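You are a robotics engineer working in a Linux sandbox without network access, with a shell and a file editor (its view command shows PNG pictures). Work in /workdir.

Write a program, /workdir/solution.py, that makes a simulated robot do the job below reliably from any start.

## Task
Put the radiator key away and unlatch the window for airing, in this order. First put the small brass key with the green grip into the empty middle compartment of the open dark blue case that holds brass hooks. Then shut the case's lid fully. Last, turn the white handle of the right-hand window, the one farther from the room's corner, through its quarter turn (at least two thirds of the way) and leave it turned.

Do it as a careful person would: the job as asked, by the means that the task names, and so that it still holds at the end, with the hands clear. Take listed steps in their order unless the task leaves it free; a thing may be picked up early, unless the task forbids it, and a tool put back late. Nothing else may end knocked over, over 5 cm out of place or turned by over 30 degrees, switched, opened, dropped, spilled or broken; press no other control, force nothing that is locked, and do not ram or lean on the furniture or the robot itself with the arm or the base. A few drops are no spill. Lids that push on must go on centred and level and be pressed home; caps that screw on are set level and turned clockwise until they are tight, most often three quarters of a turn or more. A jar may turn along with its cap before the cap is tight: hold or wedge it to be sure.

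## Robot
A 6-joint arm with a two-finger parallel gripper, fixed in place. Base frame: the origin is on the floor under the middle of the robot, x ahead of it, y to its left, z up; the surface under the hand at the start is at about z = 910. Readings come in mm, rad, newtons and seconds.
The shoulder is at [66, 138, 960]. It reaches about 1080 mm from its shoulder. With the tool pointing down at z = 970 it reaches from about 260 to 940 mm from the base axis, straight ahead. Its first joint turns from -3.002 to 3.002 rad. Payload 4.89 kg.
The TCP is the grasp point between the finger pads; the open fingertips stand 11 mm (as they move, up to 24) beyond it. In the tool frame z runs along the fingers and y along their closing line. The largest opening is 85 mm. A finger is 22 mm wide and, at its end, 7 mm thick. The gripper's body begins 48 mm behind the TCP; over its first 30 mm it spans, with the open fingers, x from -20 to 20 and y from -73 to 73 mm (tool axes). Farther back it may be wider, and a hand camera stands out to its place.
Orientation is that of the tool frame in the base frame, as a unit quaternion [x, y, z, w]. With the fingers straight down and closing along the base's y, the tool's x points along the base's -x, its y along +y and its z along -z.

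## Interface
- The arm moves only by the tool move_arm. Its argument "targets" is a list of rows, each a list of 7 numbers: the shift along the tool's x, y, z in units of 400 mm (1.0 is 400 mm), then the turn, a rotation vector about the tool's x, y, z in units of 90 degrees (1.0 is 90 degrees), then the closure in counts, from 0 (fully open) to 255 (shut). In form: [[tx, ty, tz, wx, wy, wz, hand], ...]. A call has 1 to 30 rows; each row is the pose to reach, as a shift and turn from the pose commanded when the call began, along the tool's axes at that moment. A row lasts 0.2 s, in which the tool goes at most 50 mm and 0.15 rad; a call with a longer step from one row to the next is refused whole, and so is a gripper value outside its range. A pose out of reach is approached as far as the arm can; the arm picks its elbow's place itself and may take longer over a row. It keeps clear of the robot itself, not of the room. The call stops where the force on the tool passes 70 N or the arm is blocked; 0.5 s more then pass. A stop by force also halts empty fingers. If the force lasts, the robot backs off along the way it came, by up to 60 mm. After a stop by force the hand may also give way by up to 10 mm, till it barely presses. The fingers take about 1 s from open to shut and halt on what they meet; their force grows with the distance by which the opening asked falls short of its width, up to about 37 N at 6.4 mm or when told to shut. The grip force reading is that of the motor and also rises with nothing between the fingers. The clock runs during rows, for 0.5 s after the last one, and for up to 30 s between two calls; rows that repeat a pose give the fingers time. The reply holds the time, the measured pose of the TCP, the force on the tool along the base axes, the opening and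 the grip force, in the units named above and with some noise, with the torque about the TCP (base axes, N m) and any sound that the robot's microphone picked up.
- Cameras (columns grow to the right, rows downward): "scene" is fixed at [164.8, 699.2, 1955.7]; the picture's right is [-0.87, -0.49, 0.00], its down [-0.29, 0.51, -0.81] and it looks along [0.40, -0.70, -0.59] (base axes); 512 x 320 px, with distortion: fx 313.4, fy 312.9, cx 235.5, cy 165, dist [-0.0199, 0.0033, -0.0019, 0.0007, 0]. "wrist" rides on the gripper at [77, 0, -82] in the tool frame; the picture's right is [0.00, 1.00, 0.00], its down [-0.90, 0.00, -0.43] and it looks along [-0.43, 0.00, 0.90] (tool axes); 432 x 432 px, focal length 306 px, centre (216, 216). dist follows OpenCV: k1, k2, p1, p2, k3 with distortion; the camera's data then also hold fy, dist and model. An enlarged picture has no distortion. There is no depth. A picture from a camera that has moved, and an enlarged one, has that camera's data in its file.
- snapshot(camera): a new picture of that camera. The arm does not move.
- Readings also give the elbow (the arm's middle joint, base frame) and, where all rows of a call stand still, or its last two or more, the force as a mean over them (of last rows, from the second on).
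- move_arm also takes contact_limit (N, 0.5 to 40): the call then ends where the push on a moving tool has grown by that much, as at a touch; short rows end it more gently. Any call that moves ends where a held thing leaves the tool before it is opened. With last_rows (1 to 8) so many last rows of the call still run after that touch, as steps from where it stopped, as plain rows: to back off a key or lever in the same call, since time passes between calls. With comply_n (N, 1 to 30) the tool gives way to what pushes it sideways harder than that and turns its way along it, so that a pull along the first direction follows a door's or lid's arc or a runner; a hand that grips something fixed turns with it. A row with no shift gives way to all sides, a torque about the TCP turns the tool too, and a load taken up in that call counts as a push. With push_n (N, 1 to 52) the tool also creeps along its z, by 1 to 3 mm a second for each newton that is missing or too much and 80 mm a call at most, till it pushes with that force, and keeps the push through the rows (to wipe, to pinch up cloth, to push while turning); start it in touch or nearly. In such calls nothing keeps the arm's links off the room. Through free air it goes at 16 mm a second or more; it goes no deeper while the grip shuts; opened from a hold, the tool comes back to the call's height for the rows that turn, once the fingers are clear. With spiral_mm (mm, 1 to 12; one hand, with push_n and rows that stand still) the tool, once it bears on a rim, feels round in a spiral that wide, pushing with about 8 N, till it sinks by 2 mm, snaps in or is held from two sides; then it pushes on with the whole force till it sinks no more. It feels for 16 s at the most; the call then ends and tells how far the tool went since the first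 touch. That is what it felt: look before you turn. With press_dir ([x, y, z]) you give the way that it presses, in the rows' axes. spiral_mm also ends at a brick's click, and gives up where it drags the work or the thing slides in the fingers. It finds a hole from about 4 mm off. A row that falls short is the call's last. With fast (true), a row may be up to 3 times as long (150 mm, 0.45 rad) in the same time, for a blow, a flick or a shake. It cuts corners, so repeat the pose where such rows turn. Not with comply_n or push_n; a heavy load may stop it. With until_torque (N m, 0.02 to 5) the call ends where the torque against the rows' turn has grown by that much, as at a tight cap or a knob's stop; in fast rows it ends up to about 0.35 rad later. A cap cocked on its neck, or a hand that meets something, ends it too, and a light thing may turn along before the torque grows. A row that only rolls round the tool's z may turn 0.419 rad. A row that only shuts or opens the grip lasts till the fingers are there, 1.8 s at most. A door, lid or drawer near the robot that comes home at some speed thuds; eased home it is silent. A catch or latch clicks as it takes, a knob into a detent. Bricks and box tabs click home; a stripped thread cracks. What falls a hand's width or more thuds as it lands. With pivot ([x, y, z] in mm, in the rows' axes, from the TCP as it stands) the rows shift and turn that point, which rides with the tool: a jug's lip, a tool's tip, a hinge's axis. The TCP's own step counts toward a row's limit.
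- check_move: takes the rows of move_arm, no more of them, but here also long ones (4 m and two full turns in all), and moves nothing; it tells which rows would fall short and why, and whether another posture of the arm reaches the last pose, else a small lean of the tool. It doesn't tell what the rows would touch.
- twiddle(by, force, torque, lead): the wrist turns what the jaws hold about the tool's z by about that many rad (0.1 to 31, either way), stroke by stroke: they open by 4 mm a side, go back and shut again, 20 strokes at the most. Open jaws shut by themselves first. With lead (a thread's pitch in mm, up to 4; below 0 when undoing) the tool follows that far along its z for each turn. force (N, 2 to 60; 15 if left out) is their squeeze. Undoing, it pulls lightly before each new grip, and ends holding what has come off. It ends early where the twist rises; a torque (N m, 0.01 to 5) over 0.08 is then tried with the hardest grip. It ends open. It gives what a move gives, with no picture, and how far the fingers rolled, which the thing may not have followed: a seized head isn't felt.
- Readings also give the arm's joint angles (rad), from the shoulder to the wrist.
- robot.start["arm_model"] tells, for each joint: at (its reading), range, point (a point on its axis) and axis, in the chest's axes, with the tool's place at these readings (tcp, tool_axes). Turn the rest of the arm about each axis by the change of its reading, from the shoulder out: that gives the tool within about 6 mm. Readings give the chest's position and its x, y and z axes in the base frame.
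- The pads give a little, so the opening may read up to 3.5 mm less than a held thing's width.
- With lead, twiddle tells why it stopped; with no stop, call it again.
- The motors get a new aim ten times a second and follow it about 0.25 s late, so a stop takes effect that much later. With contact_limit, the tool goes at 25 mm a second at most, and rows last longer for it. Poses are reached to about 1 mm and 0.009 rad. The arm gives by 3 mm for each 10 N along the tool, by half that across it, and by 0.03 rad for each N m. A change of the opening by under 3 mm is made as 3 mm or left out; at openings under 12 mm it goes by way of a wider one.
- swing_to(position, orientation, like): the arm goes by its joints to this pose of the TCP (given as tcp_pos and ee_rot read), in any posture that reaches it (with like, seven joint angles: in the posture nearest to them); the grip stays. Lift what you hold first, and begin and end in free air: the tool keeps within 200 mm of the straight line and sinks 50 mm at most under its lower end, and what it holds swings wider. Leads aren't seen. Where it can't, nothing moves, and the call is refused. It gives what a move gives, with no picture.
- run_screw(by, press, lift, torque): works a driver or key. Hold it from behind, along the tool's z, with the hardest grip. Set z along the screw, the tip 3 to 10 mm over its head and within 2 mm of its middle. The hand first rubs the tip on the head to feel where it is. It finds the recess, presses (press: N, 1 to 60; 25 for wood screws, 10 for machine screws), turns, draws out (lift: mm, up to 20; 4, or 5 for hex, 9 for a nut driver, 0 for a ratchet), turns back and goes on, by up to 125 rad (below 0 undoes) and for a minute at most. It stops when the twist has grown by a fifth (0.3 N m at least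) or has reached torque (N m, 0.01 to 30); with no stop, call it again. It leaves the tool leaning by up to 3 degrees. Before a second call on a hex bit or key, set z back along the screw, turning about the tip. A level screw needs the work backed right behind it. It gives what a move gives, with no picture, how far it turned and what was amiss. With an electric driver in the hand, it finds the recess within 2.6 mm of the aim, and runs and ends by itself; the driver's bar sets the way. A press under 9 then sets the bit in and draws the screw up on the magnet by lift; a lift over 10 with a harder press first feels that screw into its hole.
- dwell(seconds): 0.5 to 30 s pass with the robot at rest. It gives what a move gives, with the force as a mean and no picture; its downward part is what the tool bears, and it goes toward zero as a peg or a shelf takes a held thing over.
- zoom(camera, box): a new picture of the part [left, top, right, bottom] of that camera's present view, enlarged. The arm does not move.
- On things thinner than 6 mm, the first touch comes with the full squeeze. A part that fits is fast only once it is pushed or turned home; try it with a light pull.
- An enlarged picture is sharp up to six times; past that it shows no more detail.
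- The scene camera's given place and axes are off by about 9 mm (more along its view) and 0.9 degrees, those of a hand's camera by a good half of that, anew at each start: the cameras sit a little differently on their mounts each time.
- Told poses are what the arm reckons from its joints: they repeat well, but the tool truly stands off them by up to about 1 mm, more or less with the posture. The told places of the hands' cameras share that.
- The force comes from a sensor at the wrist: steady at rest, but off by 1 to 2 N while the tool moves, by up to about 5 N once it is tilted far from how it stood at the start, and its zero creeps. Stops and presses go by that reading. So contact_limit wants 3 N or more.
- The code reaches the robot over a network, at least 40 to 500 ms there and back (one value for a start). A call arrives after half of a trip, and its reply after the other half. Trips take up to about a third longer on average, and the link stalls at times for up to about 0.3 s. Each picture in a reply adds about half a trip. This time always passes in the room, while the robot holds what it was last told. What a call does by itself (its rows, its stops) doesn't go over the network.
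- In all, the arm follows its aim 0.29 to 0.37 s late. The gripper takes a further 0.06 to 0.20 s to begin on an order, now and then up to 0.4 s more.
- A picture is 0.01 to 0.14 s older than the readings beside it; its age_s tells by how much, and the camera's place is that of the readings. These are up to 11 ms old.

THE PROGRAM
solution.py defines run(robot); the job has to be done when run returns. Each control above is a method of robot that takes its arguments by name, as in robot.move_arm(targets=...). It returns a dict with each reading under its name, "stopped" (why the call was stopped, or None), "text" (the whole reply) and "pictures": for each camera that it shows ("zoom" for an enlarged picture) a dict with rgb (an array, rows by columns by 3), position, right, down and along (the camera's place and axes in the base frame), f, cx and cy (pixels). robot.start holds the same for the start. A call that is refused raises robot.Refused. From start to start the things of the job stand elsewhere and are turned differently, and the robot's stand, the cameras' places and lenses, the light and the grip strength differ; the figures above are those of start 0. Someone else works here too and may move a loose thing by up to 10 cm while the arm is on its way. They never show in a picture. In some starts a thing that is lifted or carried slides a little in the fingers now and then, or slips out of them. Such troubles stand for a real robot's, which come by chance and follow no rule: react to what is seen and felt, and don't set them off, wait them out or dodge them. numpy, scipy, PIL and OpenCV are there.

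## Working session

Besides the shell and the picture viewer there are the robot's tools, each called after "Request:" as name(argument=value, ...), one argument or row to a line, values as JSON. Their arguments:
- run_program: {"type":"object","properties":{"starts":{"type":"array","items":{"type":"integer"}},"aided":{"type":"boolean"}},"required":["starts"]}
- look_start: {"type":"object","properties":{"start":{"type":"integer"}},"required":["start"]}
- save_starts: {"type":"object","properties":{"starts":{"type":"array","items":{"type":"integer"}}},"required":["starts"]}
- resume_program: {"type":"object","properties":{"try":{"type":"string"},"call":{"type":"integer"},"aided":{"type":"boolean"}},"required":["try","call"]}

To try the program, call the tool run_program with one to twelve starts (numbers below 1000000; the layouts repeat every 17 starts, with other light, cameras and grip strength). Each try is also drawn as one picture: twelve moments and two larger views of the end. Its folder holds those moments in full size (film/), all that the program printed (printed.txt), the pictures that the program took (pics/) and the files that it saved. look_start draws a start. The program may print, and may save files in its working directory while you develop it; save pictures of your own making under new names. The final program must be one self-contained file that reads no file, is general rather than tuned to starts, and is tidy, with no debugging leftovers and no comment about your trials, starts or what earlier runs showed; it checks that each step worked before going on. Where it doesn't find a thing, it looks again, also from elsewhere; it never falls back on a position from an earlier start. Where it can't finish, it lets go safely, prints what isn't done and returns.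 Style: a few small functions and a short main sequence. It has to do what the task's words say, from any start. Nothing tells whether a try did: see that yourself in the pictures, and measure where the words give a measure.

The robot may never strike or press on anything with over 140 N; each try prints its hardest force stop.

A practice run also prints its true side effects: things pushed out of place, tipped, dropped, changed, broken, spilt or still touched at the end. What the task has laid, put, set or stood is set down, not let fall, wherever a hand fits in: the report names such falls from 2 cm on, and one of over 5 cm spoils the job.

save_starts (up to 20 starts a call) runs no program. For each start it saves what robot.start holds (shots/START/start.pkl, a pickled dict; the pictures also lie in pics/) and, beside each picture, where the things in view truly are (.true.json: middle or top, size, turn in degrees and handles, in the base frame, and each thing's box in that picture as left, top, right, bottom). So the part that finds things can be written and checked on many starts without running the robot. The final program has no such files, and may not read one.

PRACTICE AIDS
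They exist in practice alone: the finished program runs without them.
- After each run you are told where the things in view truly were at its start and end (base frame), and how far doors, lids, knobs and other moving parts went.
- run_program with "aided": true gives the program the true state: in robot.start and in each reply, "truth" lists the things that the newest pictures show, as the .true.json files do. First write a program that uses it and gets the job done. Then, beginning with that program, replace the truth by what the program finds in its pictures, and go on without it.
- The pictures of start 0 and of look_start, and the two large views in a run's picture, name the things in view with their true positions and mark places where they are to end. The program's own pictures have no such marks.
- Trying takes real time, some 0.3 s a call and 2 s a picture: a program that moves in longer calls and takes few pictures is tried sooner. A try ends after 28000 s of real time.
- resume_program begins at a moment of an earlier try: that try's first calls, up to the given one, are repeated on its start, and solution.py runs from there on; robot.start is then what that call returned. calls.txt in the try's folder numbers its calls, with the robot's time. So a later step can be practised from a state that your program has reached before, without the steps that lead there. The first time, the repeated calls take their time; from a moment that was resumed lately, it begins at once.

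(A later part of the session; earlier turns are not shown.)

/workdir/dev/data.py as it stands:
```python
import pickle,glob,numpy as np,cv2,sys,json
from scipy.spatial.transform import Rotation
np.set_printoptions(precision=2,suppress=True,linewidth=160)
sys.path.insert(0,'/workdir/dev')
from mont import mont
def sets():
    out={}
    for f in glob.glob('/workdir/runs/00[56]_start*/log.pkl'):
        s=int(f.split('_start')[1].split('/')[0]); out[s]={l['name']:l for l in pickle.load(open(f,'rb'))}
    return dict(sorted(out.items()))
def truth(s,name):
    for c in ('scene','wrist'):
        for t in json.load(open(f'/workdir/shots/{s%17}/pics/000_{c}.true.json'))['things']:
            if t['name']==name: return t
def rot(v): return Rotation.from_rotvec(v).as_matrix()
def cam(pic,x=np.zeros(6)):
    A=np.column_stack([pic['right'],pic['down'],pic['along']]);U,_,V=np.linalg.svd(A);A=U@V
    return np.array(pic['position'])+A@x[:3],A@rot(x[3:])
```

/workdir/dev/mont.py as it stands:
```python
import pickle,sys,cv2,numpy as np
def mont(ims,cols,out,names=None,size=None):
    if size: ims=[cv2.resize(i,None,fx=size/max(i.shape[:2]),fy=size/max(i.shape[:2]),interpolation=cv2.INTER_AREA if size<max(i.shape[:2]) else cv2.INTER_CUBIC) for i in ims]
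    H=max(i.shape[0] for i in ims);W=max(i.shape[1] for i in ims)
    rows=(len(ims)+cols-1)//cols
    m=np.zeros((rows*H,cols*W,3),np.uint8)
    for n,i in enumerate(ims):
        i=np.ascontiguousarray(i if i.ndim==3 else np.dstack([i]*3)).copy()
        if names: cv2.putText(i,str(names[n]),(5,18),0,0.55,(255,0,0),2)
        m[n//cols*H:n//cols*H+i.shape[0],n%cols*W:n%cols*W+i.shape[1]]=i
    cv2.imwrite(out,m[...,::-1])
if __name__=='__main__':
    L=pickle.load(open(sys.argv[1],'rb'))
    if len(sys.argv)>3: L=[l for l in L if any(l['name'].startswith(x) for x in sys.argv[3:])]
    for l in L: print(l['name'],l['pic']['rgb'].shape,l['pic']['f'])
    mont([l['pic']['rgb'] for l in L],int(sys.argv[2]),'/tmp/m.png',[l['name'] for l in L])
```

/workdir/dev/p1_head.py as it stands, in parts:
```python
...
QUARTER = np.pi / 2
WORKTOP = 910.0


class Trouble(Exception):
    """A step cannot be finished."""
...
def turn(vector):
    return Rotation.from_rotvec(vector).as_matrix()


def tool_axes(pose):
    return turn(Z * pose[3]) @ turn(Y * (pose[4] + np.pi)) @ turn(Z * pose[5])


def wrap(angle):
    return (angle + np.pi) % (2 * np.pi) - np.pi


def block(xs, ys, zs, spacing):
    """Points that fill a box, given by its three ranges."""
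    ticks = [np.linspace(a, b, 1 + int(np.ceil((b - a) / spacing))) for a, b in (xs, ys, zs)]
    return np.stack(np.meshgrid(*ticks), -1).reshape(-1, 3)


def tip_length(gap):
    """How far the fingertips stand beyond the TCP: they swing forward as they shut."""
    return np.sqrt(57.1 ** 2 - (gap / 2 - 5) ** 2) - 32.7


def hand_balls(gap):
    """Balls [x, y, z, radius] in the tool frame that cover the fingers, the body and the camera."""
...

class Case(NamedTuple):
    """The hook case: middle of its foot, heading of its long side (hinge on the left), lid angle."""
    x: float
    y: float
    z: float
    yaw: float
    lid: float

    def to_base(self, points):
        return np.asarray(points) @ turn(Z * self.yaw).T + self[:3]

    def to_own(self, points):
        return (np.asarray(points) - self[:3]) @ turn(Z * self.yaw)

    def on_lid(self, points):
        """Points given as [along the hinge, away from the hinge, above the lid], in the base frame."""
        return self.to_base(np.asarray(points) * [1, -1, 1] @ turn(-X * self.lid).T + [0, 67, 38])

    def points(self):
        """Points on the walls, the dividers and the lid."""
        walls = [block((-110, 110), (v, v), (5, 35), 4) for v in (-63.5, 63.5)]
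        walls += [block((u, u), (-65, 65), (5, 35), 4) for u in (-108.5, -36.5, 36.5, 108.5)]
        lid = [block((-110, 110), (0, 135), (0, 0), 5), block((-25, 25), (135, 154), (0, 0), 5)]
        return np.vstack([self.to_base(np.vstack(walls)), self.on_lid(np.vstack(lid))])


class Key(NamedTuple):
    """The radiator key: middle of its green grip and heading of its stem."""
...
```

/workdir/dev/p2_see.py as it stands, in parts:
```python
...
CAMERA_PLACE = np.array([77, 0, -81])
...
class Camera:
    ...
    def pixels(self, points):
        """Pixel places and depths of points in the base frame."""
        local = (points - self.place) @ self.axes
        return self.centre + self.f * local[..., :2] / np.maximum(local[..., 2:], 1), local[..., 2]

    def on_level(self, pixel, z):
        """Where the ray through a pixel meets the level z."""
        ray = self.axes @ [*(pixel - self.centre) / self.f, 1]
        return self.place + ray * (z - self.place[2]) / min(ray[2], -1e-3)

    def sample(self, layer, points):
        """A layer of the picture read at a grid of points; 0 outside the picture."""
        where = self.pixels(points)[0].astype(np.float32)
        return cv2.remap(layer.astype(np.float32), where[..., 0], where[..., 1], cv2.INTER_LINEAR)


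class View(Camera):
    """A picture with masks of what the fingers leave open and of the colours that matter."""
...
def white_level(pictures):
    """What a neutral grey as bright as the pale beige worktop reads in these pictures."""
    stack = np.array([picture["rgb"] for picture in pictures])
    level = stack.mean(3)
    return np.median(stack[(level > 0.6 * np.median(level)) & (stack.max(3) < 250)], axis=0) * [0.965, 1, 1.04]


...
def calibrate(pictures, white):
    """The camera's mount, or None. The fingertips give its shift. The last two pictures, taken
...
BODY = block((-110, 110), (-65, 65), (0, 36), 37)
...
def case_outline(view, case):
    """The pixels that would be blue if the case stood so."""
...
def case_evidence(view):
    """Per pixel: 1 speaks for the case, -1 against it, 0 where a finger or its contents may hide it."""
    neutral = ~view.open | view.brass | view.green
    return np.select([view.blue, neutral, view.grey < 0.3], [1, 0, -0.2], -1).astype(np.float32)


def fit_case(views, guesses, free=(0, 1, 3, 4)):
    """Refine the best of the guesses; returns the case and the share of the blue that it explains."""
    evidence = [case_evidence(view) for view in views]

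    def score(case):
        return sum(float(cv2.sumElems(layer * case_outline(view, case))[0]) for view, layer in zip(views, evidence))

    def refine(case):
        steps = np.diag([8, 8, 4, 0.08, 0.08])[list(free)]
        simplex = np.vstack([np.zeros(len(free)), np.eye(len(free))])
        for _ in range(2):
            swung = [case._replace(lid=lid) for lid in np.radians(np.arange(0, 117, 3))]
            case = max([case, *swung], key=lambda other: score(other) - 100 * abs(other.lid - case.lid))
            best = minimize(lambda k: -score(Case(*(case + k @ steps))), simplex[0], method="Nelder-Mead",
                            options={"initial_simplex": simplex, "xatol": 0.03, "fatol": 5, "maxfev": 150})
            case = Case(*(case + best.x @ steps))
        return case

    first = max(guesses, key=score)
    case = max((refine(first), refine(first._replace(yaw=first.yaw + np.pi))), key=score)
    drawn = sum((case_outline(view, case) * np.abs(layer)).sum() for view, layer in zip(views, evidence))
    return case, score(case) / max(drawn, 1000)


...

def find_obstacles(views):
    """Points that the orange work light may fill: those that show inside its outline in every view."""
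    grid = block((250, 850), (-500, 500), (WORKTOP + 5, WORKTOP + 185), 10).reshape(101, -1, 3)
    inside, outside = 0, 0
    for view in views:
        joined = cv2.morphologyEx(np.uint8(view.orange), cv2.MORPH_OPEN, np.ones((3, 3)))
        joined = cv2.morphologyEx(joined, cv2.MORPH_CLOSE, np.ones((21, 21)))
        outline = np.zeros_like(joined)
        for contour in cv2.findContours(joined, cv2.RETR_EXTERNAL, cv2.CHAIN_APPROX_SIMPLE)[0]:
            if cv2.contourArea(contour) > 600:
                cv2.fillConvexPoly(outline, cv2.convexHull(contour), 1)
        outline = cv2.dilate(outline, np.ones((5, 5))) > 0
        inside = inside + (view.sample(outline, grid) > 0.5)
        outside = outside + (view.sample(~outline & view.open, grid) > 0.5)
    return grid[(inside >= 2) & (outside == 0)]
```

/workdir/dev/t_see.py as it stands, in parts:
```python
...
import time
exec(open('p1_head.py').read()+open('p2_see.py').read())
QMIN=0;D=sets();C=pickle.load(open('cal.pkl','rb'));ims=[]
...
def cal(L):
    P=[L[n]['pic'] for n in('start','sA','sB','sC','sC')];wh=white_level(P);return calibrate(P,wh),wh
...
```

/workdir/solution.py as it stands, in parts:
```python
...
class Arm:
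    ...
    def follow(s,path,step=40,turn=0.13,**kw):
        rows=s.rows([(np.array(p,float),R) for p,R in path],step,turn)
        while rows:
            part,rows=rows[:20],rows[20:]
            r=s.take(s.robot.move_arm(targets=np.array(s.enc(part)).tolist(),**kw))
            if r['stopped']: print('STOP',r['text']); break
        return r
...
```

```bash
cd /workdir/dev; cat > p3_handle.py <<'E'
# Edges of the window handle as seen from the room: [right, down, right, down] from its pivot, and depth.
HANDLE_EDGES = [(-8, -10, -8, 97, 0), (8, -10, 8, 97, 0), (-6, -13, 6, -13, 0), (-6, 100, 6, 100, 0),
                (-34, -8, -13, -8, 16), (-34, 8, -13, 8, 16), (-36, -6, -36, 6, 16)]


def edge_layers(view):
    """Where the picture has edges that run across it and down it, however faint."""
    slopes = np.abs(np.gradient(np.log(view.grey + 0.1)))
    return [cv2.GaussianBlur(np.minimum(slope / CAP, 1) * view.open, (0, 0), SIG) for slope in slopes]


def edge_response(layer, edge, step):
    """For each place of the pivot, how much more edge lies on this edge than to either side of it."""
    left, top, right, bottom = np.array(edge[:4]) / step
    line = cv2.blur(layer, (int(right - left) | 1, int(bottom - top) | 1))
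    middle = np.array([left + right, top + bottom]) / 2
    aside = np.array([0, 1] if top == bottom else [1, 0]) * ASIDE / step
    on, before, after = (cv2.warpAffine(line, np.c_[np.eye(2), side * aside - middle], layer.shape[::-1])
                         for side in (0, -1, 1))
    return on - (before + after) / 2


def match_handle(views, middle, reach, step, angle=0):
    """How well the handle fits at best within reach (x, y, z) of middle, and where its pivot then is.
    The window faces the robot; the handle is turned by angle and lies upright in the views."""
    right, down = np.meshgrid(*(np.arange(-far - 110, far + 111, step) for far in reach[1:]))
    sheet = middle - (right[..., None] * Y + down[..., None] * Z) @ turn(-X * angle).T
    allowed = (np.abs(right) <= reach[1]) & (np.abs(down) <= reach[2])
    layers = [edge_layers(view) for view in views]
    best = (-np.inf, None)
    for depth in np.arange(-reach[0], reach[0] + 1, 2 * step):
        fit = 0
        for view, pair in zip(views, layers):
            planes = {behind: [view.sample(layer, sheet + X * (depth + behind)) for layer in pair] for behind in (0, 16)}
            for edge in HANDLE_EDGES:
                fit = fit + np.minimum(edge_response(planes[edge[4]][edge[1] != edge[3]], edge, step), LIM)
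        fit = np.where(allowed, fit / (len(views) * len(HANDLE_EDGES) * LIM), -np.inf)
        if fit.max() > best[0]:
            best = (fit.max(), sheet[np.unravel_index(fit.argmax(), fit.shape)] + X * depth)
    return best


E
cat > t_h2.py <<'E'
from t_see import *
exec(open('p3_handle.py').read())
VV={}
for s in (0,1,2,3,24,25,26,29,30):
    L=D[s];sh,wh=cal(L);VV[s]={n:View(L[n]['pic'],85,sh,wh) for n in('wA','wB','wC','wD','wE')}
for CAP,SIG,ASIDE,LIM in [(.04,.7,5,.2),(.04,.7,7,.25),(.07,.5,6,.2),(.025,.7,7,.25),(.07,.7,7,.12),(.04,.5,6,.1)]:
    o=[]
    for s,V in VV.items():
        P=np.array(truth(s,'second window handle')['pivot'])-[20,0,0];W=[V['wA'],V['wB']]
        q,p=match_handle(W,P,(12,10,10),2)
        r=max(match_handle(W,np.array([1000,80,1475+d]),(120,250,80),2)[0] for d in(-110,110))
        o.append((q,r))
    o=np.array(o);print(CAP,SIG,ASIDE,LIM,o[:,0],o[:,1],flush=True)
E
time python3 t_h2.py
```

```text
0.04 0.7 5 0.2 [0.99 0.98 0.9  0.98 0.95 0.9  0.96 0.86 0.93] [0.58 0.65 0.62 0.53 0.62 0.58 0.55 0.61 0.67]
0.04 0.7 7 0.25 [1.   0.96 1.   1.   0.99 0.97 0.98 0.93 0.97] [0.6  0.62 0.58 0.55 0.61 0.54 0.56 0.6  0.6 ]
0.07 0.5 6 0.2 [1.   1.   1.   1.   1.   1.   1.   0.99 0.96] [0.62 0.68 0.6  0.55 0.63 0.59 0.58 0.61 0.67]
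0.025 0.7 7 0.25 [0.97 0.9  0.92 0.99 0.91 0.92 0.9  0.86 0.89] [0.6  0.65 0.61 0.57 0.6  0.6  0.6  0.58 0.57]
0.07 0.7 7 0.12 [1. 1. 1. 1. 1. 1. 1. 1. 1.] [0.74 0.77 0.68 0.74 0.74 0.66 0.65 0.71 0.73]
0.04 0.5 6 0.1 [1.   1.   1.   1.   1.   0.99 1.   0.99 1.  ] [0.73 0.88 0.87 0.78 0.79 0.74 0.8  0.81 0.86]
real	7m48.216s
user	7m41.125s
sys	0m1.814s
```

```bash
cd /workdir/dev; python3 - <<'E'
s=open('p2_see.py').read()
a=s.index('def fit_case');b=s.index('def find_obstacles')
s=s[:a]+'''def fit_case(views, guesses):
    """Refine the best of the guesses, either way round; None if it doesn't match the blue that shows."""
    evidence = [case_evidence(view) for view in views]
    steps = np.diag([8, 8, 0.08, 0.08])

    def score(case):
        return sum(cv2.sumElems(layer * case_outline(view, case))[0] for view, layer in zip(views, evidence))

    def refine(case):
        for _ in range(2):
            swung = [case._replace(lid=lid) for lid in np.radians(np.arange(0, 117, 3))]
            case = max([case, *swung], key=lambda other: score(other) - 100 * abs(other.lid - case.lid))
            best = minimize(lambda k: -score(Case(*(case + k @ steps))), np.zeros(4), method="Nelder-Mead",
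                            options={"initial_simplex": np.eye(5, 4), "xatol": 0.03, "fatol": 5, "maxfev": 150})
            case = Case(*(case + best.x @ steps))
        return case

    first = max(guesses, key=score)
    case = max(refine(first), refine(first._replace(yaw=wrap(first.yaw + np.pi))), key=score)
    drawn = sum((case_outline(view, case) * np.abs(layer)).sum() for view, layer in zip(views, evidence))
    return case if score(case) > 0.7 * max(drawn, 3000) else None


def find_case(views):
    """The case, from the biggest dark blue patch over the worktop; None if it isn't there."""
    patches = []
    for view in views:
        _, _, stats, middles = cv2.connectedComponentsWithStats(np.uint8(view.blue))
        patches += [(area, view.on_level(middle, WORKTOP + 20)) for area, middle in zip(stats[1:, 4], middles[1:])]
    patches = [(area, place) for area, place in patches if area > 500 and place[0] > WORKTOP_FRONT]
    if not patches:
        return None
    x, y, _ = max(patches, key=lambda patch: patch[0])[1]
    tries = product((-35, 0, 35), (-35, 0, 35), np.radians(np.arange(-180, 180, 15)))
    return fit_case(views, [Case(x + dx, y + dy, yaw, 1.7) for dx, dy, yaw in tries])


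def find_key(view, case):
    """The key in one picture: a green block of its size with a brass stem; None if it isn't there."""
    count, labels, stats, middles = cv2.connectedComponentsWithStats(np.uint8(view.green))
    best, found = 0.2, None
    for label in range(1, count):
        left, top, width, height, area = stats[label]
        if area < 25 or min(left, top) < 1 or max(left + width, top + height) >= len(labels):
            continue
        inside = (np.abs(case.to_own(view.on_level(middles[label], WORKTOP + 9))[:2]) < [110, 65]).all()
        place = view.on_level(middles[label], WORKTOP + 5 + CASE_FLOOR * inside)
        grid = place + block((-40, 40), (-40, 40), (0, 0), 1).reshape(81, 81, 3)
        grip = grid[view.sample(labels == label, grid) > 0.5]
        if not 300 < len(grip) < 1100 or place[0] < WORKTOP_FRONT:
            continue
        narrow = np.linalg.eigh(np.cov(grip[:, :2].T))[1][:, 0]
        for yaw in np.arctan2(narrow[1], narrow[0]) + np.array([0, np.pi]):
            own = (grid - place) @ turn(Z * yaw)
            brass = view.sample(view.brass, grid)[(np.abs(own[..., 0] - 21) < 10) & (np.abs(own[..., 1]) < 5)].mean()
            if brass > best:
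                best, found = brass, Key(grip.mean(0), yaw)
    return found


'''+s[b:]
open('p2_see.py','w').write(s)
s=open('p1_head.py').read()
s=s.replace("WORKTOP = 910.0\n","WORKTOP = 910.0                 # height of the worktop\nWORKTOP_FRONT = 200.0           # nothing nearer the robot than this stands on it\nCASE_FLOOR, LID_TOP = 4, 40     # heights over the worktop\nCLEAR = WORKTOP + 245           # a TCP this high passes over the open lid and the work light\n")
s=s.replace("    y: float\n    z: float\n","    y: float\n").replace("middle of its foot,","its middle,")
s=s.replace("@ turn(Z * self.yaw).T + self[:3]","@ turn(Z * self.yaw).T + [self.x, self.y, WORKTOP]").replace("(np.asarray(points) - self[:3])","(np.asarray(points) - [self.x, self.y, WORKTOP])")
s=s.replace('''class Case(NamedTuple)''','''def shoulder_turn(place):
    """The first joint's angle with the wrist above this place."""
    x, y = place[0] - 60, place[1]
    return np.arctan2(y, x) - np.arcsin(min(134 / np.hypot(x, y), 1))


def hand_pose(place, yaw, pitch=0):
    """A pose over the worktop, its yaw unwrapped so as to lie within the last joint's range."""
    middle = shoulder_turn(place)
    return np.array([*place, middle + wrap(yaw - middle), pitch, 0])


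def raised(pose, z):
    return np.r_[pose[:2], z, pose[3:]]


def clearance(obstacles, poses, balls):
    """The least distance from the hand's balls and the wrist to the obstacles, over all the poses."""
    least = np.inf
    for pose in poses:
        axes = tool_axes(pose)
        wrist = pose[:3] - 242 * axes[:, 2]
        side = turn(Z * shoulder_turn(wrist)) @ Y
        knuckle = wrist - 100 * np.cross(axes[:, 2], side)
        middles = np.vstack([pose[:3] + balls[:, :3] @ axes.T, np.linspace(knuckle + 40 * side, knuckle - 170 * side, 6)])
        least = min(least, (obstacles.query(middles)[0] - np.r_[balls[:, 3], [48] * 6]).min())
    return least


class Case(NamedTuple)''')
open('p1_head.py','w').write(s)
E
cat > p3_handle.py <<'E'
# The window handle's edges as seen from the room: two ends [right, down] from its pivot, and their depth.
HANDLE_EDGES = [(-8, -10, -8, 97, 0), (8, -10, 8, 97, 0), (-6, -13, 6, -13, 0), (-6, 100, 6, 100, 0),
                (-34, -8, -13, -8, 16), (-34, 8, -13, 8, 16), (-36, -6, -36, 6, 16)]


def edge_layer(view, place, direction):
    """Where the picture has edges, however faint, that are crossed by going this way at this place."""
    step = view.pixels(place + direction)[0] - view.pixels(place)[0]
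    down, right = np.gradient(np.log(view.grey + 0.1))
    slope = np.abs(right * step[0] + down * step[1]) / np.linalg.norm(step)
    return cv2.GaussianBlur(np.float32(np.minimum(slope / 0.05, 1) * view.open), (0, 0), 0.7)


def edge_vote(layer, edge, step):
    """For each place of the pivot: -1 to 1, by how much more edge lies on this one than beside it."""
    left, top, right, bottom = np.array(edge[:4]) / step
    line = cv2.blur(layer, (int(right - left) | 1, int(bottom - top) | 1))
    middle = np.array([left + right, top + bottom]) / 2
    aside = np.array([0, 7] if top == bottom else [7, 0]) / step
    on, before, after = (cv2.warpAffine(line, np.c_[np.eye(2), side * aside - middle], layer.shape[::-1])
                         for side in (0, -1, 1))
    return np.tanh((on - (before + after) / 2) / 0.3)


def match_handle(views, middle, reach, step, angle=0):
    """How well the handle, turned by angle on a window that faces the robot, fits at best within
    reach (x, y, z) of middle, and the point of its pivot that lies in the bar."""
    rightward, downward = turn(-X * angle) @ -Y, turn(-X * angle) @ -Z
    right, down = np.meshgrid(*(np.arange(-far - 110, far + 111, step) for far in reach[1:]))
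    sheet = middle + right[..., None] * rightward + down[..., None] * downward
    allowed = (np.abs(right) <= reach[1]) & (np.abs(down) <= reach[2])
    layers = [[edge_layer(view, middle, way) for way in (downward, rightward)] for view in views]
    best = (-np.inf, None)
    for depth in np.arange(-reach[0], reach[0] + 1, 2 * step):
        votes = []
        for view, pair in zip(views, layers):
            planes = {back: [view.sample(layer, sheet + X * (depth + back)) for layer in pair] for back in (0, 16)}
            votes += [edge_vote(planes[edge[4]][edge[1] != edge[3]], edge, step) for edge in HANDLE_EDGES]
        fit = np.where(allowed, np.mean(votes, axis=0), -np.inf)
        if fit.max() > best[0]:
            best = (fit.max(), sheet[np.unravel_index(fit.argmax(), fit.shape)] + X * depth)
    return best


E
cat > p4_hand.py <<'E'
# ---------------------------------------------------------------- moving

def between(poses, mm, rad):
    """The poses along a path, without its first one, in steps no longer than given."""
    steps = []
    for start, end in zip(poses, poses[1:]):
        change = np.subtract(end, start)
        count = max(np.linalg.norm(change[:3]) / mm, np.abs(change[3:]).sum() / rad, 1)
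        steps += list(np.linspace(start, end, 1 + int(np.ceil(count)))[1:])
    return steps


class Hand:
    """The arm, its gripper and its camera, commanded in the base frame."""

    def __init__(self, robot):
        self.robot, self.reply, self.opening = robot, robot.start, 85
        heading = -Rotation.from_quat(self.reply["ee_rot"]).apply(X)
        self.pose = hand_pose(self.reply["tcp_pos"], np.arctan2(heading[1], heading[0]))
        self.mount, self.white = None, None

    @property
    def gap(self):
        return self.reply["finger_gap"]

    def rows(self, poses):
        axes = Rotation.from_quat(self.reply["ee_rot"]).as_matrix()
        return [[*((pose[:3] - self.reply["tcp_pos"]) @ axes / 400).tolist(),
                 *(Rotation.from_matrix(axes.T @ tool_axes(pose)).as_rotvec() / QUARTER).tolist(), self.counts()]
                for pose in poses]

    def counts(self):
        return int(np.clip(3 * (85 - self.opening), 0, 255))

    def reaches(self, *path):
        steps = between([self.pose, *path], 200, 0.8)
        return "would fall short" not in self.robot.check_move(targets=self.rows(steps))

    def travel(self, path, speed, **guard):
        """Follow a path at speed (mm/s); returns why it was stopped, or None."""
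        steps = between([self.pose, *path], speed / 5, 0.12)
        for first in range(0, len(steps), 29):
            part = steps[first:first + 29]
            self.reply = self.robot.move_arm(targets=self.rows(part + part[-1:]), **guard)
            place, axes = self.reply["tcp_pos"], Rotation.from_quat(self.reply["ee_rot"]).as_matrix()
            nearest = min(between([self.pose, *part], 5, 0.02), key=lambda pose: (
                np.linalg.norm(pose[:3] - place) + 100 * np.linalg.norm(tool_axes(pose) - axes)))
            self.pose = np.r_[place, nearest[3:] if self.reply["stopped"] else part[-1][3:]]
            if self.reply["stopped"]:
                return self.reply["stopped"]
        return None

    def move(self, *path, speed=200, **guard):
        stopped = self.travel(path, speed, **guard)
        if stopped or np.linalg.norm(self.pose[:3] - path[-1][:3]) > 8:
            raise Trouble(stopped or "a pose was out of reach")

    def touch_down(self, z, speed=10, force=5):
        """Go down till something is felt, to z at the most; tells whether something was."""
        return self.travel([raised(self.pose, z)], speed, contact_limit=force) is not None

    def rise(self, speed=150):
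        if self.pose[2] < CLEAR - 5:
            self.move(raised(self.pose, CLEAR), speed=speed)

    def grip(self, opening):
        self.opening = opening
        self.reply = self.robot.move_arm(targets=[[0, 0, 0, 0, 0, 0, self.counts()]] * 2)

    def picture(self):
        return self.robot.snapshot(camera="wrist")["pictures"]["wrist"]

    def view(self, picture=None):
        return View(picture or self.picture(), self.gap, self.mount, self.white)

    def pictures_from(self, poses):
        pictures = []
        for pose in poses:
            self.move(np.array(pose, float))
            pictures.append(self.picture())
        return pictures


def camera_at(place, yaw, pitch):
    """The pose that puts the hand camera at this place."""
    pose = np.array([*place, yaw, pitch, 0], float)
    pose[:3] -= tool_axes(pose) @ CAMERA_PLACE
    return pose


def best_reachable(hand, options):
    """Of options (merit, path, ...), the best one whose path the arm can follow."""
    for option in sorted(options, key=lambda option: -option[0])[:12]:
        if option[0] > -5 and hand.reaches(*option[1]):
            return option[1:]
    raise Trouble("there is no room for the hand")


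E
cat > p5_job.py <<'E'
# ---------------------------------------------------------------- the worktop

SURVEYS = [
    [camera_at((390, 180, 1470), 0, 0.14), camera_at((390, -140, 1470), 0, 0.14),
     camera_at((500, 20, 1420), -0.7, 0.25), camera_at((500, 20, 1420), 0.7, 0.25)],
    [camera_at((480, 300, 1400), 0, 0.2), camera_at((480, -300, 1400), 0, 0.2),
     camera_at((330, 0, 1450), -0.7, 0.1), camera_at((330, 0, 1450), 0.7, 0.1)],
]


class Worktop:
    """What was last seen of the case, the key and the work light."""

    def __init__(self):
        self.case, self.key, self.light = None, None, np.zeros((0, 3))

    def obstacles(self):
        return cKDTree(np.vstack([self.case.points(), self.light]))

    def survey(self, hand, need_key):
        """Look over the whole worktop, from other places too if something isn't found."""
        hand.rise()
        for poses in SURVEYS:
            pictures = hand.pictures_from(poses)
            if hand.mount is None:
                hand.white = white_level(pictures)
                hand.mount = calibrate(pictures, hand.white)
            if hand.mount is None:
                continue
            views = [hand.view(picture) for picture in pictures]
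            self.case, self.light = find_case(views), find_obstacles(views)
            if self.case:
                self.key = next(filter(None, (find_key(view, self.case) for view in views[::-1])), None)
                if self.key or not need_key:
                    return
        raise Trouble("the key wasn't found" if self.case else "the case wasn't found")

    def watch_case(self, hand, yaw):
        """Look at the case from above its front half until it is seen to stay put; returns that view."""
        for _ in range(4):
            heading = min(self.case.yaw, self.case.yaw + np.pi, key=lambda angle: abs(wrap(angle - yaw)))
            hand.move(hand_pose(self.case.to_base([0, -10, CLEAR - WORKTOP + 45]), heading), speed=120)
            view, before = hand.view(), self.case
            self.case = fit_case([view], [before]) or find_case([view])
            if self.case is None:
                self.survey(hand, need_key=False)
            elif np.abs(self.case.to_base(BODY) - before.to_base(BODY)).max() < 20:
                return view
        raise Trouble("the case doesn't stay put")


# ---------------------------------------------------------------- step 1: the key

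KEY_BALLS = np.array([[0, -11, 0, 8], [0, 0, 0, 8], [0, 11, 0, 8], [14, 0, 0, 5], [27, 0, 0, 5]])
GRASPS = [(0, 32), (np.pi, 32), (QUARTER, 40), (-QUARTER, 40)]      # the hand's yaw from the stem, width held
SLACK = 7                                                           # beside the key, for each open finger


def grasp_pose(key, twist, width, pitch):
    """The pose with the fingers shut round the key and their tips just off what it lies on."""
    middle = key.place + turn(Z * key.yaw) @ X * (11.6 if width == 40 else 0)
    pose = hand_pose(middle, key.yaw + twist, pitch)
    tips = tool_axes(pose) @ [5 * np.sign(pitch), 0, tip_length(width)]
    pose[:3] -= tips + Z * (4 - 6 * abs(np.sin(pitch)))
    return pose


def way_down(pose):
    return between([raised(pose, CLEAR), pose], 25, 1)


def wrist_strain(pose):
    """A small cost for turning the last joint, and a large one near its end."""
    angle = abs(pose[3] - shoulder_turn(pose))
    return angle / 2 + 50 * max(angle - 2.7, 0)


def plan_grasp(hand, top):
    """The way of taking the key that keeps best clear of the case, its lid and the light."""
    obstacles, options = top.obstacles(), []
    for (twist, width), pitch in product(GRASPS, np.radians([0, 10, -10, 20, -20])):
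        pose = grasp_pose(top.key, twist, width, pitch)
        room = clearance(obstacles, way_down(pose), hand_balls(width + 2 * SLACK))
        merit = min(room, 20) - 15 * abs(pitch) - (width - 32) / 2 - wrist_strain(pose)
        options.append((merit, [raised(pose, CLEAR), pose], (twist, width, pitch)))
    return best_reachable(hand, options)[1]


def approach_key(hand, top):
    """Come down to just above the key, looking again on the way in case it has been moved."""
    for _ in range(4):
        grasp = plan_grasp(hand, top)
        hand.opening = grasp[1] + 2 * SLACK
        for height in (CLEAR - WORKTOP, 130, 65):
            hand.move(raised(grasp_pose(top.key, *grasp), WORKTOP + height), speed=150 if height > 200 else 80)
            before, top.key = top.key, find_key(hand.view(), top.case)
            if top.key is None:
                raise Trouble("the key is no longer where it was")
            if np.linalg.norm(top.key.place - before.place) > 10 or abs(wrap(top.key.yaw - before.yaw)) > 0.3:
                break
        else:
            return grasp
        hand.rise()
    raise Trouble("the key doesn't stay put")


def pick_key(hand, top):
    """Take the key; returns its balls in the tool frame and the TCP's height over what it lay on."""
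    twist, width, pitch = approach_key(hand, top)
    pose = grasp_pose(top.key, twist, width, pitch)
    lift = tip_length(width) - tip_length(hand.gap) + 1
    hand.move(raised(pose, pose[2] + 14), speed=50)
    if not hand.touch_down(pose[2] - lift - 8) or hand.pose[2] > pose[2] - lift + 4:
        raise Trouble("the fingers didn't come down beside the key")
    hand.move(raised(pose, hand.pose[2] + lift), speed=20)
    hand.grip(0)
    if abs(hand.gap - width) > 4:
        raise Trouble("the fingers didn't shut on the key")
    middles = top.key.place + KEY_BALLS[:, :3] @ turn(Z * top.key.yaw).T
    held = np.c_[(middles - pose[:3]) @ tool_axes(pose), KEY_BALLS[:, 3]]
    return held, hand.pose[2] - (top.key.place[2] - 5)


def plan_release(hand, top, held, height):
    """The pose that sets the held key down in the middle compartment with the most room all round."""
    obstacles, options = top.obstacles(), []
    balls = np.vstack([hand_balls(hand.gap + 7), held])
    for quarter, along, across in product(range(4), (-10, -5, 0, 5, 10), range(0, -30, -4)):
        place = top.case.to_base([along, across, CASE_FLOOR + height])
        pose = hand_pose(place, top.case.yaw + quarter * QUARTER, hand.pose[4])
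        pose[:2] -= (tool_axes(pose) @ held[1, :3])[:2]
        room = clearance(obstacles, way_down(pose)[::-2], balls)
        options.append((min(room, 15) + across / 20 - wrist_strain(pose), [raised(pose, CLEAR), pose]))
    return best_reachable(hand, options)[0][1]


def set_key_down(hand, top, held, height):
    hand.rise(speed=80)
    top.watch_case(hand, plan_release(hand, top, held, height)[3])
    pose = plan_release(hand, top, held, height)
    hand.move(raised(pose, CLEAR), raised(pose, pose[2] + 50), speed=100)
    hand.move(raised(pose, pose[2] + 20), speed=25, contact_limit=6)
    if not hand.touch_down(pose[2] - 8, force=4):
        raise Trouble("the compartment's floor wasn't felt")
    hand.grip(hand.gap + 7)
    hand.move(raised(hand.pose, pose[2] + 45), speed=50)
    hand.rise()


def stow_key(hand, top):
    hand.grip(85)
    top.survey(hand, need_key=True)
    set_key_down(hand, top, *pick_key(hand, top))
    key = find_key(top.watch_case(hand, hand.pose[3]), top.case)
    if key is None or (np.abs(top.case.to_own(key.place)[:2]) > [33, 60]).any():
        raise Trouble("the key isn't seen in the middle compartment")


# ---------------------------------------------------------------- step 2: the lid

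PUSH_RADIUS = 120       # from the hinge to where the fingertips push


def lid_path(case, quarter):
    """Poses of the shut fingers: down behind the lid, then round with it till it is nearly shut."""
    back, thickness = turn(Z * case.yaw) @ Y, 11 if quarter % 2 else 7.5
    angles = np.arange(min(case.lid, QUARTER), 0.15, -0.08)
    tips = [case._replace(lid=angle).on_lid([0, PUSH_RADIUS, 2]) + back * thickness for angle in [*angles, 0.12]]
    behind = max((case.on_lid([0, 154, 2]) - tips[0]) @ back + thickness + 6, 0) + 12
    places = np.array([tips[0] + back * behind, *tips]) + Z * tip_length(0)
    angles = hand_pose(places[len(places) // 2], case.yaw + quarter * QUARTER)[3:]
    poses = [np.r_[place, angles] for place in places]
    return [raised(poses[0], CLEAR), *poses]


def shut_lid(hand, top):
    hand.rise()
    top.watch_case(hand, hand.pose[3])
    hand.grip(0)
    light, options = cKDTree(np.vstack([top.light, [0, 0, 0]])), []
    for quarter in range(4):
        path = lid_path(top.case, quarter)
        room = clearance(light, path, hand_balls(0))
        options.append((min(room, 30) - 3 * (quarter % 2) - max(map(wrist_strain, path)), path))
    path = best_reachable(hand, options)[0]
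    hand.move(path[0])
    hand.move(*path[1:], speed=50)
    home = WORKTOP + LID_TOP + tip_length(0)
    felt = hand.touch_down(home - 8, speed=4, force=8)
    height = hand.pose[2] - home
    hand.rise()
    hand.grip(85)
    lid = top.case._replace(lid=0).on_lid(block((-100, 100), (10, 125), (2, 2), 5)[None])
    view = hand.view()
    if not felt or abs(height) > 3 or view.sample(view.blue, lid).mean() > 0.05:
        raise Trouble("the lid isn't shut")


# ---------------------------------------------------------------- step 3: the window handle

WINDOW_VIEWS = [[(650, y, z, 0, -1.35, 0) for y in ys] for ys, z in (((-30, 170), 1440), ((300, 80), 1500),
                                                                     ((0, -200), 1380))]


def handle_views(hand, pivot):
    """Two close views of the handle, one from each side."""
    poses = [np.array([0, 0, 0, yaw, -1.45, 0]) for yaw in (-0.35, 0.35)]
    poses = [np.r_[pivot - 20 * Z - 155 * tool_axes(pose)[:, 2], pose[3:]] for pose in poses]
    return [hand.view(picture) for picture in hand.pictures_from(poses)]


def find_handle(hand):
    """The pivot of the right-hand window's handle; the one by the corner is far to the left of the search."""
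    hand.move(np.array([520, 50, WORKTOP + 400, 0, 0, 0]))
    for poses in WINDOW_VIEWS:
        views = [hand.view(picture) for picture in hand.pictures_from(poses)]
        fit, pivot = match_handle(views, np.array([1000, *np.mean(poses, axis=0)[1:3]]), (120, 250, 150), 2)
        if fit > 0.6:
            fit, pivot = match_handle(handle_views(hand, pivot), pivot, (20, 12, 12), 1)
            if fit > 0.65:
                return pivot
    raise Trouble("the window handle wasn't found")


def handle_angle(hand, pivot):
    views = handle_views(hand, pivot)
    fits = {angle: match_handle(views, pivot, (0, 4, 4), 2, angle)[0] for angle in np.radians(np.arange(0, 91, 3))}
    return max(fits, key=fits.get)


def on_handle(pivot, angle, back=0):
    """The pose that holds the handle's bar, with the fingertips short of the window's frame."""
    return np.r_[pivot + turn(-X * angle) @ [-11 - back, 0, -55], 0, -QUARTER, -angle]


def swing_handle(hand, pivot, angle):
    hand.opening = 44
    hand.move(on_handle(pivot, angle, back=90), on_handle(pivot, angle, back=35), speed=120)
    hand.move(on_handle(pivot, angle), speed=20, contact_limit=6)
    hand.grip(0)
    if abs(hand.gap - 16) < 4:
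        hand.travel([on_handle(pivot, a) for a in np.linspace(angle, QUARTER, 24)], 25, contact_limit=25)
    hand.grip(44)
    hand.move(hand.pose - [90, 0, 0, 0, 0, 0], speed=80)


def turn_handle(hand, top):
    top.pivot = find_handle(hand) if top.pivot is None else top.pivot
    swing_handle(hand, top.pivot, top.handle)
    hand.opening = 85
    top.handle = handle_angle(hand, top.pivot)
    if top.handle < np.radians(80):
        raise Trouble("the handle isn't turned far enough")


# ---------------------------------------------------------------- the job

def back_off(hand):
    """Let go of whatever is held, the key only once it rests on something, and get clear."""
    if hand.pose[4] < -1:
        hand.grip(max(44, hand.gap))
        hand.travel([np.r_[min(hand.pose[0], 850), hand.pose[1:]]], 80)
        return
    if hand.opening == 0 and hand.gap > 5:
        hand.touch_down(WORKTOP + 10, speed=20)
        hand.grip(hand.gap + 8)
    hand.travel([raised(hand.pose, max(hand.pose[2], CLEAR))], 100)


def attempt(step, hand, top, tries):
    for _ in range(tries):
        try:
            step(hand, top)
            return True
        except (Trouble, hand.robot.Refused) as trouble:
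            print(f"{step.__name__}: {trouble}")
            back_off(hand)
    return False


def run(robot):
    hand, top = Hand(robot), Worktop()
    top.pivot, top.handle = None, 0
    steps = [(stow_key, "put the key into the case", 6), (shut_lid, "shut the lid", 3),
             (turn_handle, "turn the window handle", 3)]
    for number, (step, _, tries) in enumerate(steps):
        if not attempt(step, hand, top, tries):
            print("Not done:", "; ".join(words for _, words, _ in steps[number:]))
            return
    print("Done: the key is in the case, the lid is shut and the handle is turned.")
E
cat > wrap.py <<'E'


# ======== development logging (not part of the solution) ========
import pickle as _pk, traceback as _tb, sys as _sys
_run = run
class _Spy:
    def __init__(s, r):
        s._r = r; s.start = r.start; s.Refused = r.Refused; s.log = []; s.last = r.start; s.ev = []
    def __getattr__(s, n):
        f = getattr(s._r, n)
        def g(**k):
            r = f(**k)
            fr = [x.name for x in _tb.extract_stack()[:-1]]
            fr = [x for x in fr[fr.index('attempt') + 1:] if x not in ('travel', 'move', 'picture', 'view', '<listcomp>', '<genexpr>', 'pictures_from')] if 'attempt' in fr else []
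            e = dict(call=n, where='/'.join(fr), k={a: b for a, b in k.items() if a != 'targets'}, n=len(k.get('targets', [])), r={a: b for a, b in r.items() if a != 'pictures'})
            if n != 'check_move' and 'tcp_pos' in r: s.last = r
            if r.get('pictures'): e['pic'] = list(r['pictures'].values())[0]; e['gap'] = s.last['finger_gap']
            s.log.append(e)
            return r
        return g
def _trace(name, spy):
    f = globals()[name]
    def g(*a, **k):
        r = f(*a, **k); spy.log.append(dict(call='val', where=name, val=tuple(r) if isinstance(r, tuple) else r)); return r
    globals()[name] = g
def run(robot):
    spy = _Spy(robot)
    for n in ('calibrate', 'white_level', 'fit_case', 'find_key', 'plan_grasp', 'plan_release', 'match_handle', 'handle_angle', 'find_obstacles'):
        if n in globals(): _trace(n, spy)
    try: _run(spy)
    finally: _pk.dump(spy.log, open('log.pkl', 'wb'))
E
cat > build.sh <<'E'
#!/bin/bash
cd /workdir/dev
cat p1_head.py p2_see.py p3_handle.py p4_hand.py p5_job.py > sol.py
if [ "$1" = final ]; then cp sol.py ../solution.py; else cat sol.py wrap.py > ../solution.py; fi
python3 -c "import sol" && wc -l sol.py
E
chmod +x build.sh; ./build.sh
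cat > show.py <<'E'
from data import *
def load(d): return pickle.load(open(f'/workdir/runs/{d}/log.pkl','rb'))
def fmt(v):
    if v is None: return 'None'
    if isinstance(v,tuple): return '('+' '.join(fmt(x) for x in v)+')'
    if isinstance(v,np.ndarray): return str(v.round(2)) if v.size<8 else f'<{len(v)}>'
    return f'{v:.2f}'
def tru(r,names=('radiator key','hook case','hook case lid','second window handle')):
    o=[]
    for t in r.get('truth') or []:
        if t['name'] in names: o.append(f"{t['name'].split()[-1]}:{t['now']}" if 'now' in t else f"{t['name'].split()[-1]}:{[int(c) for c in t['centre']]},{t['yaw']:.0f},t{t['tilt']}")
    return ' '.join(o)
if __name__=='__main__':
    L=load(sys.argv[1]);a=int(sys.argv[2]) if len(sys.argv)>2 else 0;b=int(sys.argv[3]) if len(sys.argv)>3 else 999;n=0;last='';pv=None
    for e in L:
        if e['call']=='val':
            if a<=n<=b and not(e['where']=='match_handle' and pv=='match_handle'): print('      =',e['where'],fmt(e['val']))
            pv=e['where'];continue
        pv=None;n+=1;r=e['r']
        if not a<=n<=b: continue
        t=tru(r);t,last=(t if t!=last else ''),t
        if e['call']=='check_move':
            if 'would fall short' in r: print(n,'check',r['text'][:150])
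        elif e['call']=='move_arm':
            h=[l for l in r['text'].split('\n') if l.startswith('heard')]
            print(n,e['where'].split('/',1)[-1],r['time'],r['tcp_pos'],'g',r['finger_gap'],(r['stopped'] or '')[:70],*h,*( [r['force']] if np.abs(r['force']).max()>4 else []),t)
        else: print(n,'PIC',t)
E
```

```text
764 sol.py
```

Request:
run_program(
  starts=[0],
  aided=true,
)

```text
start 0: the program ran to its end; ended at 130 s after 63 calls; force stops 0; side effects: none; picture: runs/009_start0/film.png
truly, at the start (base frame, mm): radiator key middle [355.0, 67.0, 915.0], turned -5.0 degrees; hook case middle [434.0, -80.0, 928.0], turned 5.0 degrees; hook case lid middle [427.0, -1.0, 1016.0], turned to 100.0 degrees (shut 0.0, open 115.0); second window handle middle [1018.0, 32.0, 1448.0], turned to 0.0 degrees (shut 0.0, open 90.0); cup hook middle [504.0, -53.0, 917.0], turned 6.0 degrees; work light middle [662.0, -96.0, 995.0], turned -70.0 degrees; cup hook middle [508.0, -93.0, 917.0], turned 3.0 degrees; battery pack middle [688.0, -86.0, 953.0], turned -70.0 degrees; cup hook middle [364.0, -87.0, 917.0], turned 5.0 degrees; cup hook middle [366.0, -119.0, 917.0], turned 7.0 degrees
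truly, at the end (base frame, mm): hook case middle [434.0, -80.0, 928.0], turned 5.0 degrees; hook case lid middle [434.0, -82.0, 949.0], turned to -0.0 degrees (shut 0.0, open 115.0); second window handle middle [1018.0, 1.0, 1471.0], turned to 89.5 degrees (shut 0.0, open 90.0); second window middle [1066.0, -192.0, 1459.0], turned to 0.0 degrees (shut 0.0, open 55.0)
truly, parts that move: hook case lid turns from 0 (shut) to 115 (open) degrees: 100 at the start, -0 to 100 on the way, -0 at the end; second window handle turns from 0 (shut) to 90 (open) degrees: 0 at the start, 0 to 89.5 on the way, 89.5 at the end; work light switch turns from -7 (shut) to 7 (open) degrees: -7 at the start, -7 to -7 on the way, -7 at the end; laser measure key slides from 0 (shut) to 4 (open) mm: -0 at the start, -0 to -0 on the way, -0 at the end; left window unit door turns from 0 (shut) to 100 (open) degrees: 0 at the start, 0 to 0 on the way, 0 at the end; second window turns from 0 (shut) to 55 (open) degrees: 0 at the start, 0 to 0 on the way, 0 at the end
Done: the key is in the case, the lid is shut and the handle is turned.
```

```bash
cd /workdir; ls dev runs | head -60; cat dev/build.sh; cat dev/wrap.py; cat dev/show.py
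```

```text
dev:
ba.pkl
ba.py
build.sh
cal.pkl
data.py
ex1.py
ex2.py
ex3.py
fing.py
fing2.py
mont.py
motion.py
p1_head.py
p2_see.py
p3_handle.py
p4_hand.py
p5_job.py
s_see.py
show.py
sol.py
t_h.py
t_h2.py
t_see.py
v_see.py
wrap.py

runs:
002_start1
003_start2
004_start3
005_start0
005_start1
005_start2
005_start3
005_start4
005_start5
006_start23
006_start24
006_start25
006_start26
006_start27
006_start28
006_start29
006_start30
006_start31
006_start32
006_start33
009_start0
#!/bin/bash
cd /workdir/dev
cat p1_head.py p2_see.py p3_handle.py p4_hand.py p5_job.py > sol.py
if [ "$1" = final ]; then cp sol.py ../solution.py; else cat sol.py wrap.py > ../solution.py; fi
python3 -c "import sol" && wc -l sol.py


# ======== development logging (not part of the solution) ========
import pickle as _pk, traceback as _tb, sys as _sys
_run = run
class _Spy:
    def __init__(s, r):
        s._r = r; s.start = r.start; s.Refused = r.Refused; s.log = []; s.last = r.start; s.ev = []
    def __getattr__(s, n):
        f = getattr(s._r, n)
        def g(**k):
            r = f(**k)
            fr = [x.name for x in _tb.extract_stack()[:-1]]
            fr = [x for x in fr[fr.index('attempt') + 1:] if x not in ('travel', 'move', 'picture', 'view', '<listcomp>', '<genexpr>', 'pictures_from')] if 'attempt' in fr else []
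            e = dict(call=n, where='/'.join(fr), k={a: b for a, b in k.items() if a != 'targets'}, n=len(k.get('targets', [])), r={a: b for a, b in r.items() if a != 'pictures'})
            if n != 'check_move' and 'tcp_pos' in r: s.last = r
            if r.get('pictures'): e['pic'] = list(r['pictures'].values())[0]; e['gap'] = s.last['finger_gap']
            s.log.append(e)
            return r
        return g
def _trace(name, spy):
    f = globals()[name]
    def g(*a, **k):
        r = f(*a, **k); spy.log.append(dict(call='val', where=name, val=tuple(r) if isinstance(r, tuple) else r)); return r
    globals()[name] = g
def run(robot):
    spy = _Spy(robot)
    for n in ('calibrate', 'white_level', 'fit_case', 'find_key', 'plan_grasp', 'plan_release', 'match_handle', 'handle_angle', 'find_obstacles'):
        if n in globals(): _trace(n, spy)
    try: _run(spy)
    finally: _pk.dump(spy.log, open('log.pkl', 'wb'))
from data import *
def load(d): return pickle.load(open(f'/workdir/runs/{d}/log.pkl','rb'))
def fmt(v):
    if v is None: return 'None'
    if isinstance(v,tuple): return '('+' '.join(fmt(x) for x in v)+')'
    if isinstance(v,np.ndarray): return str(v.round(2)) if v.size<8 else f'<{len(v)}>'
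    return f'{v:.2f}'
def tru(r,names=('radiator key','hook case','hook case lid','second window handle')):
    o=[]
    for t in r.get('truth') or []:
        if t['name'] in names: o.append(f"{t['name'].split()[-1]}:{t['now']}" if 'now' in t else f"{t['name'].split()[-1]}:{[int(c) for c in t['centre']]},{t['yaw']:.0f},t{t['tilt']}")
    return ' '.join(o)
if __name__=='__main__':
    L=load(sys.argv[1]);a=int(sys.argv[2]) if len(sys.argv)>2 else 0;b=int(sys.argv[3]) if len(sys.argv)>3 else 999;n=0;last='';pv=None
    for e in L:
        if e['call']=='val':
            if a<=n<=b and not(e['where']=='match_handle' and pv=='match_handle'): print('      =',e['where'],fmt(e['val']))
            pv=e['where'];continue
        pv=None;n+=1;r=e['r']
        if not a<=n<=b: continue
        t=tru(r);t,last=(t if t!=last else ''),t
        if e['call']=='check_move':
            if 'would fall short' in r: print(n,'check',r['text'][:150])
        elif e['call']=='move_arm':
            h=[l for l in r['text'].split('\n') if l.startswith('heard')]
            print(n,e['where'].split('/',1)[-1],r['time'],r['tcp_pos'],'g',r['finger_gap'],(r['stopped'] or '')[:70],*h,*( [r['force']] if np.abs(r['force']).max()>4 else []),t)
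        else: print(n,'PIC',t)
```

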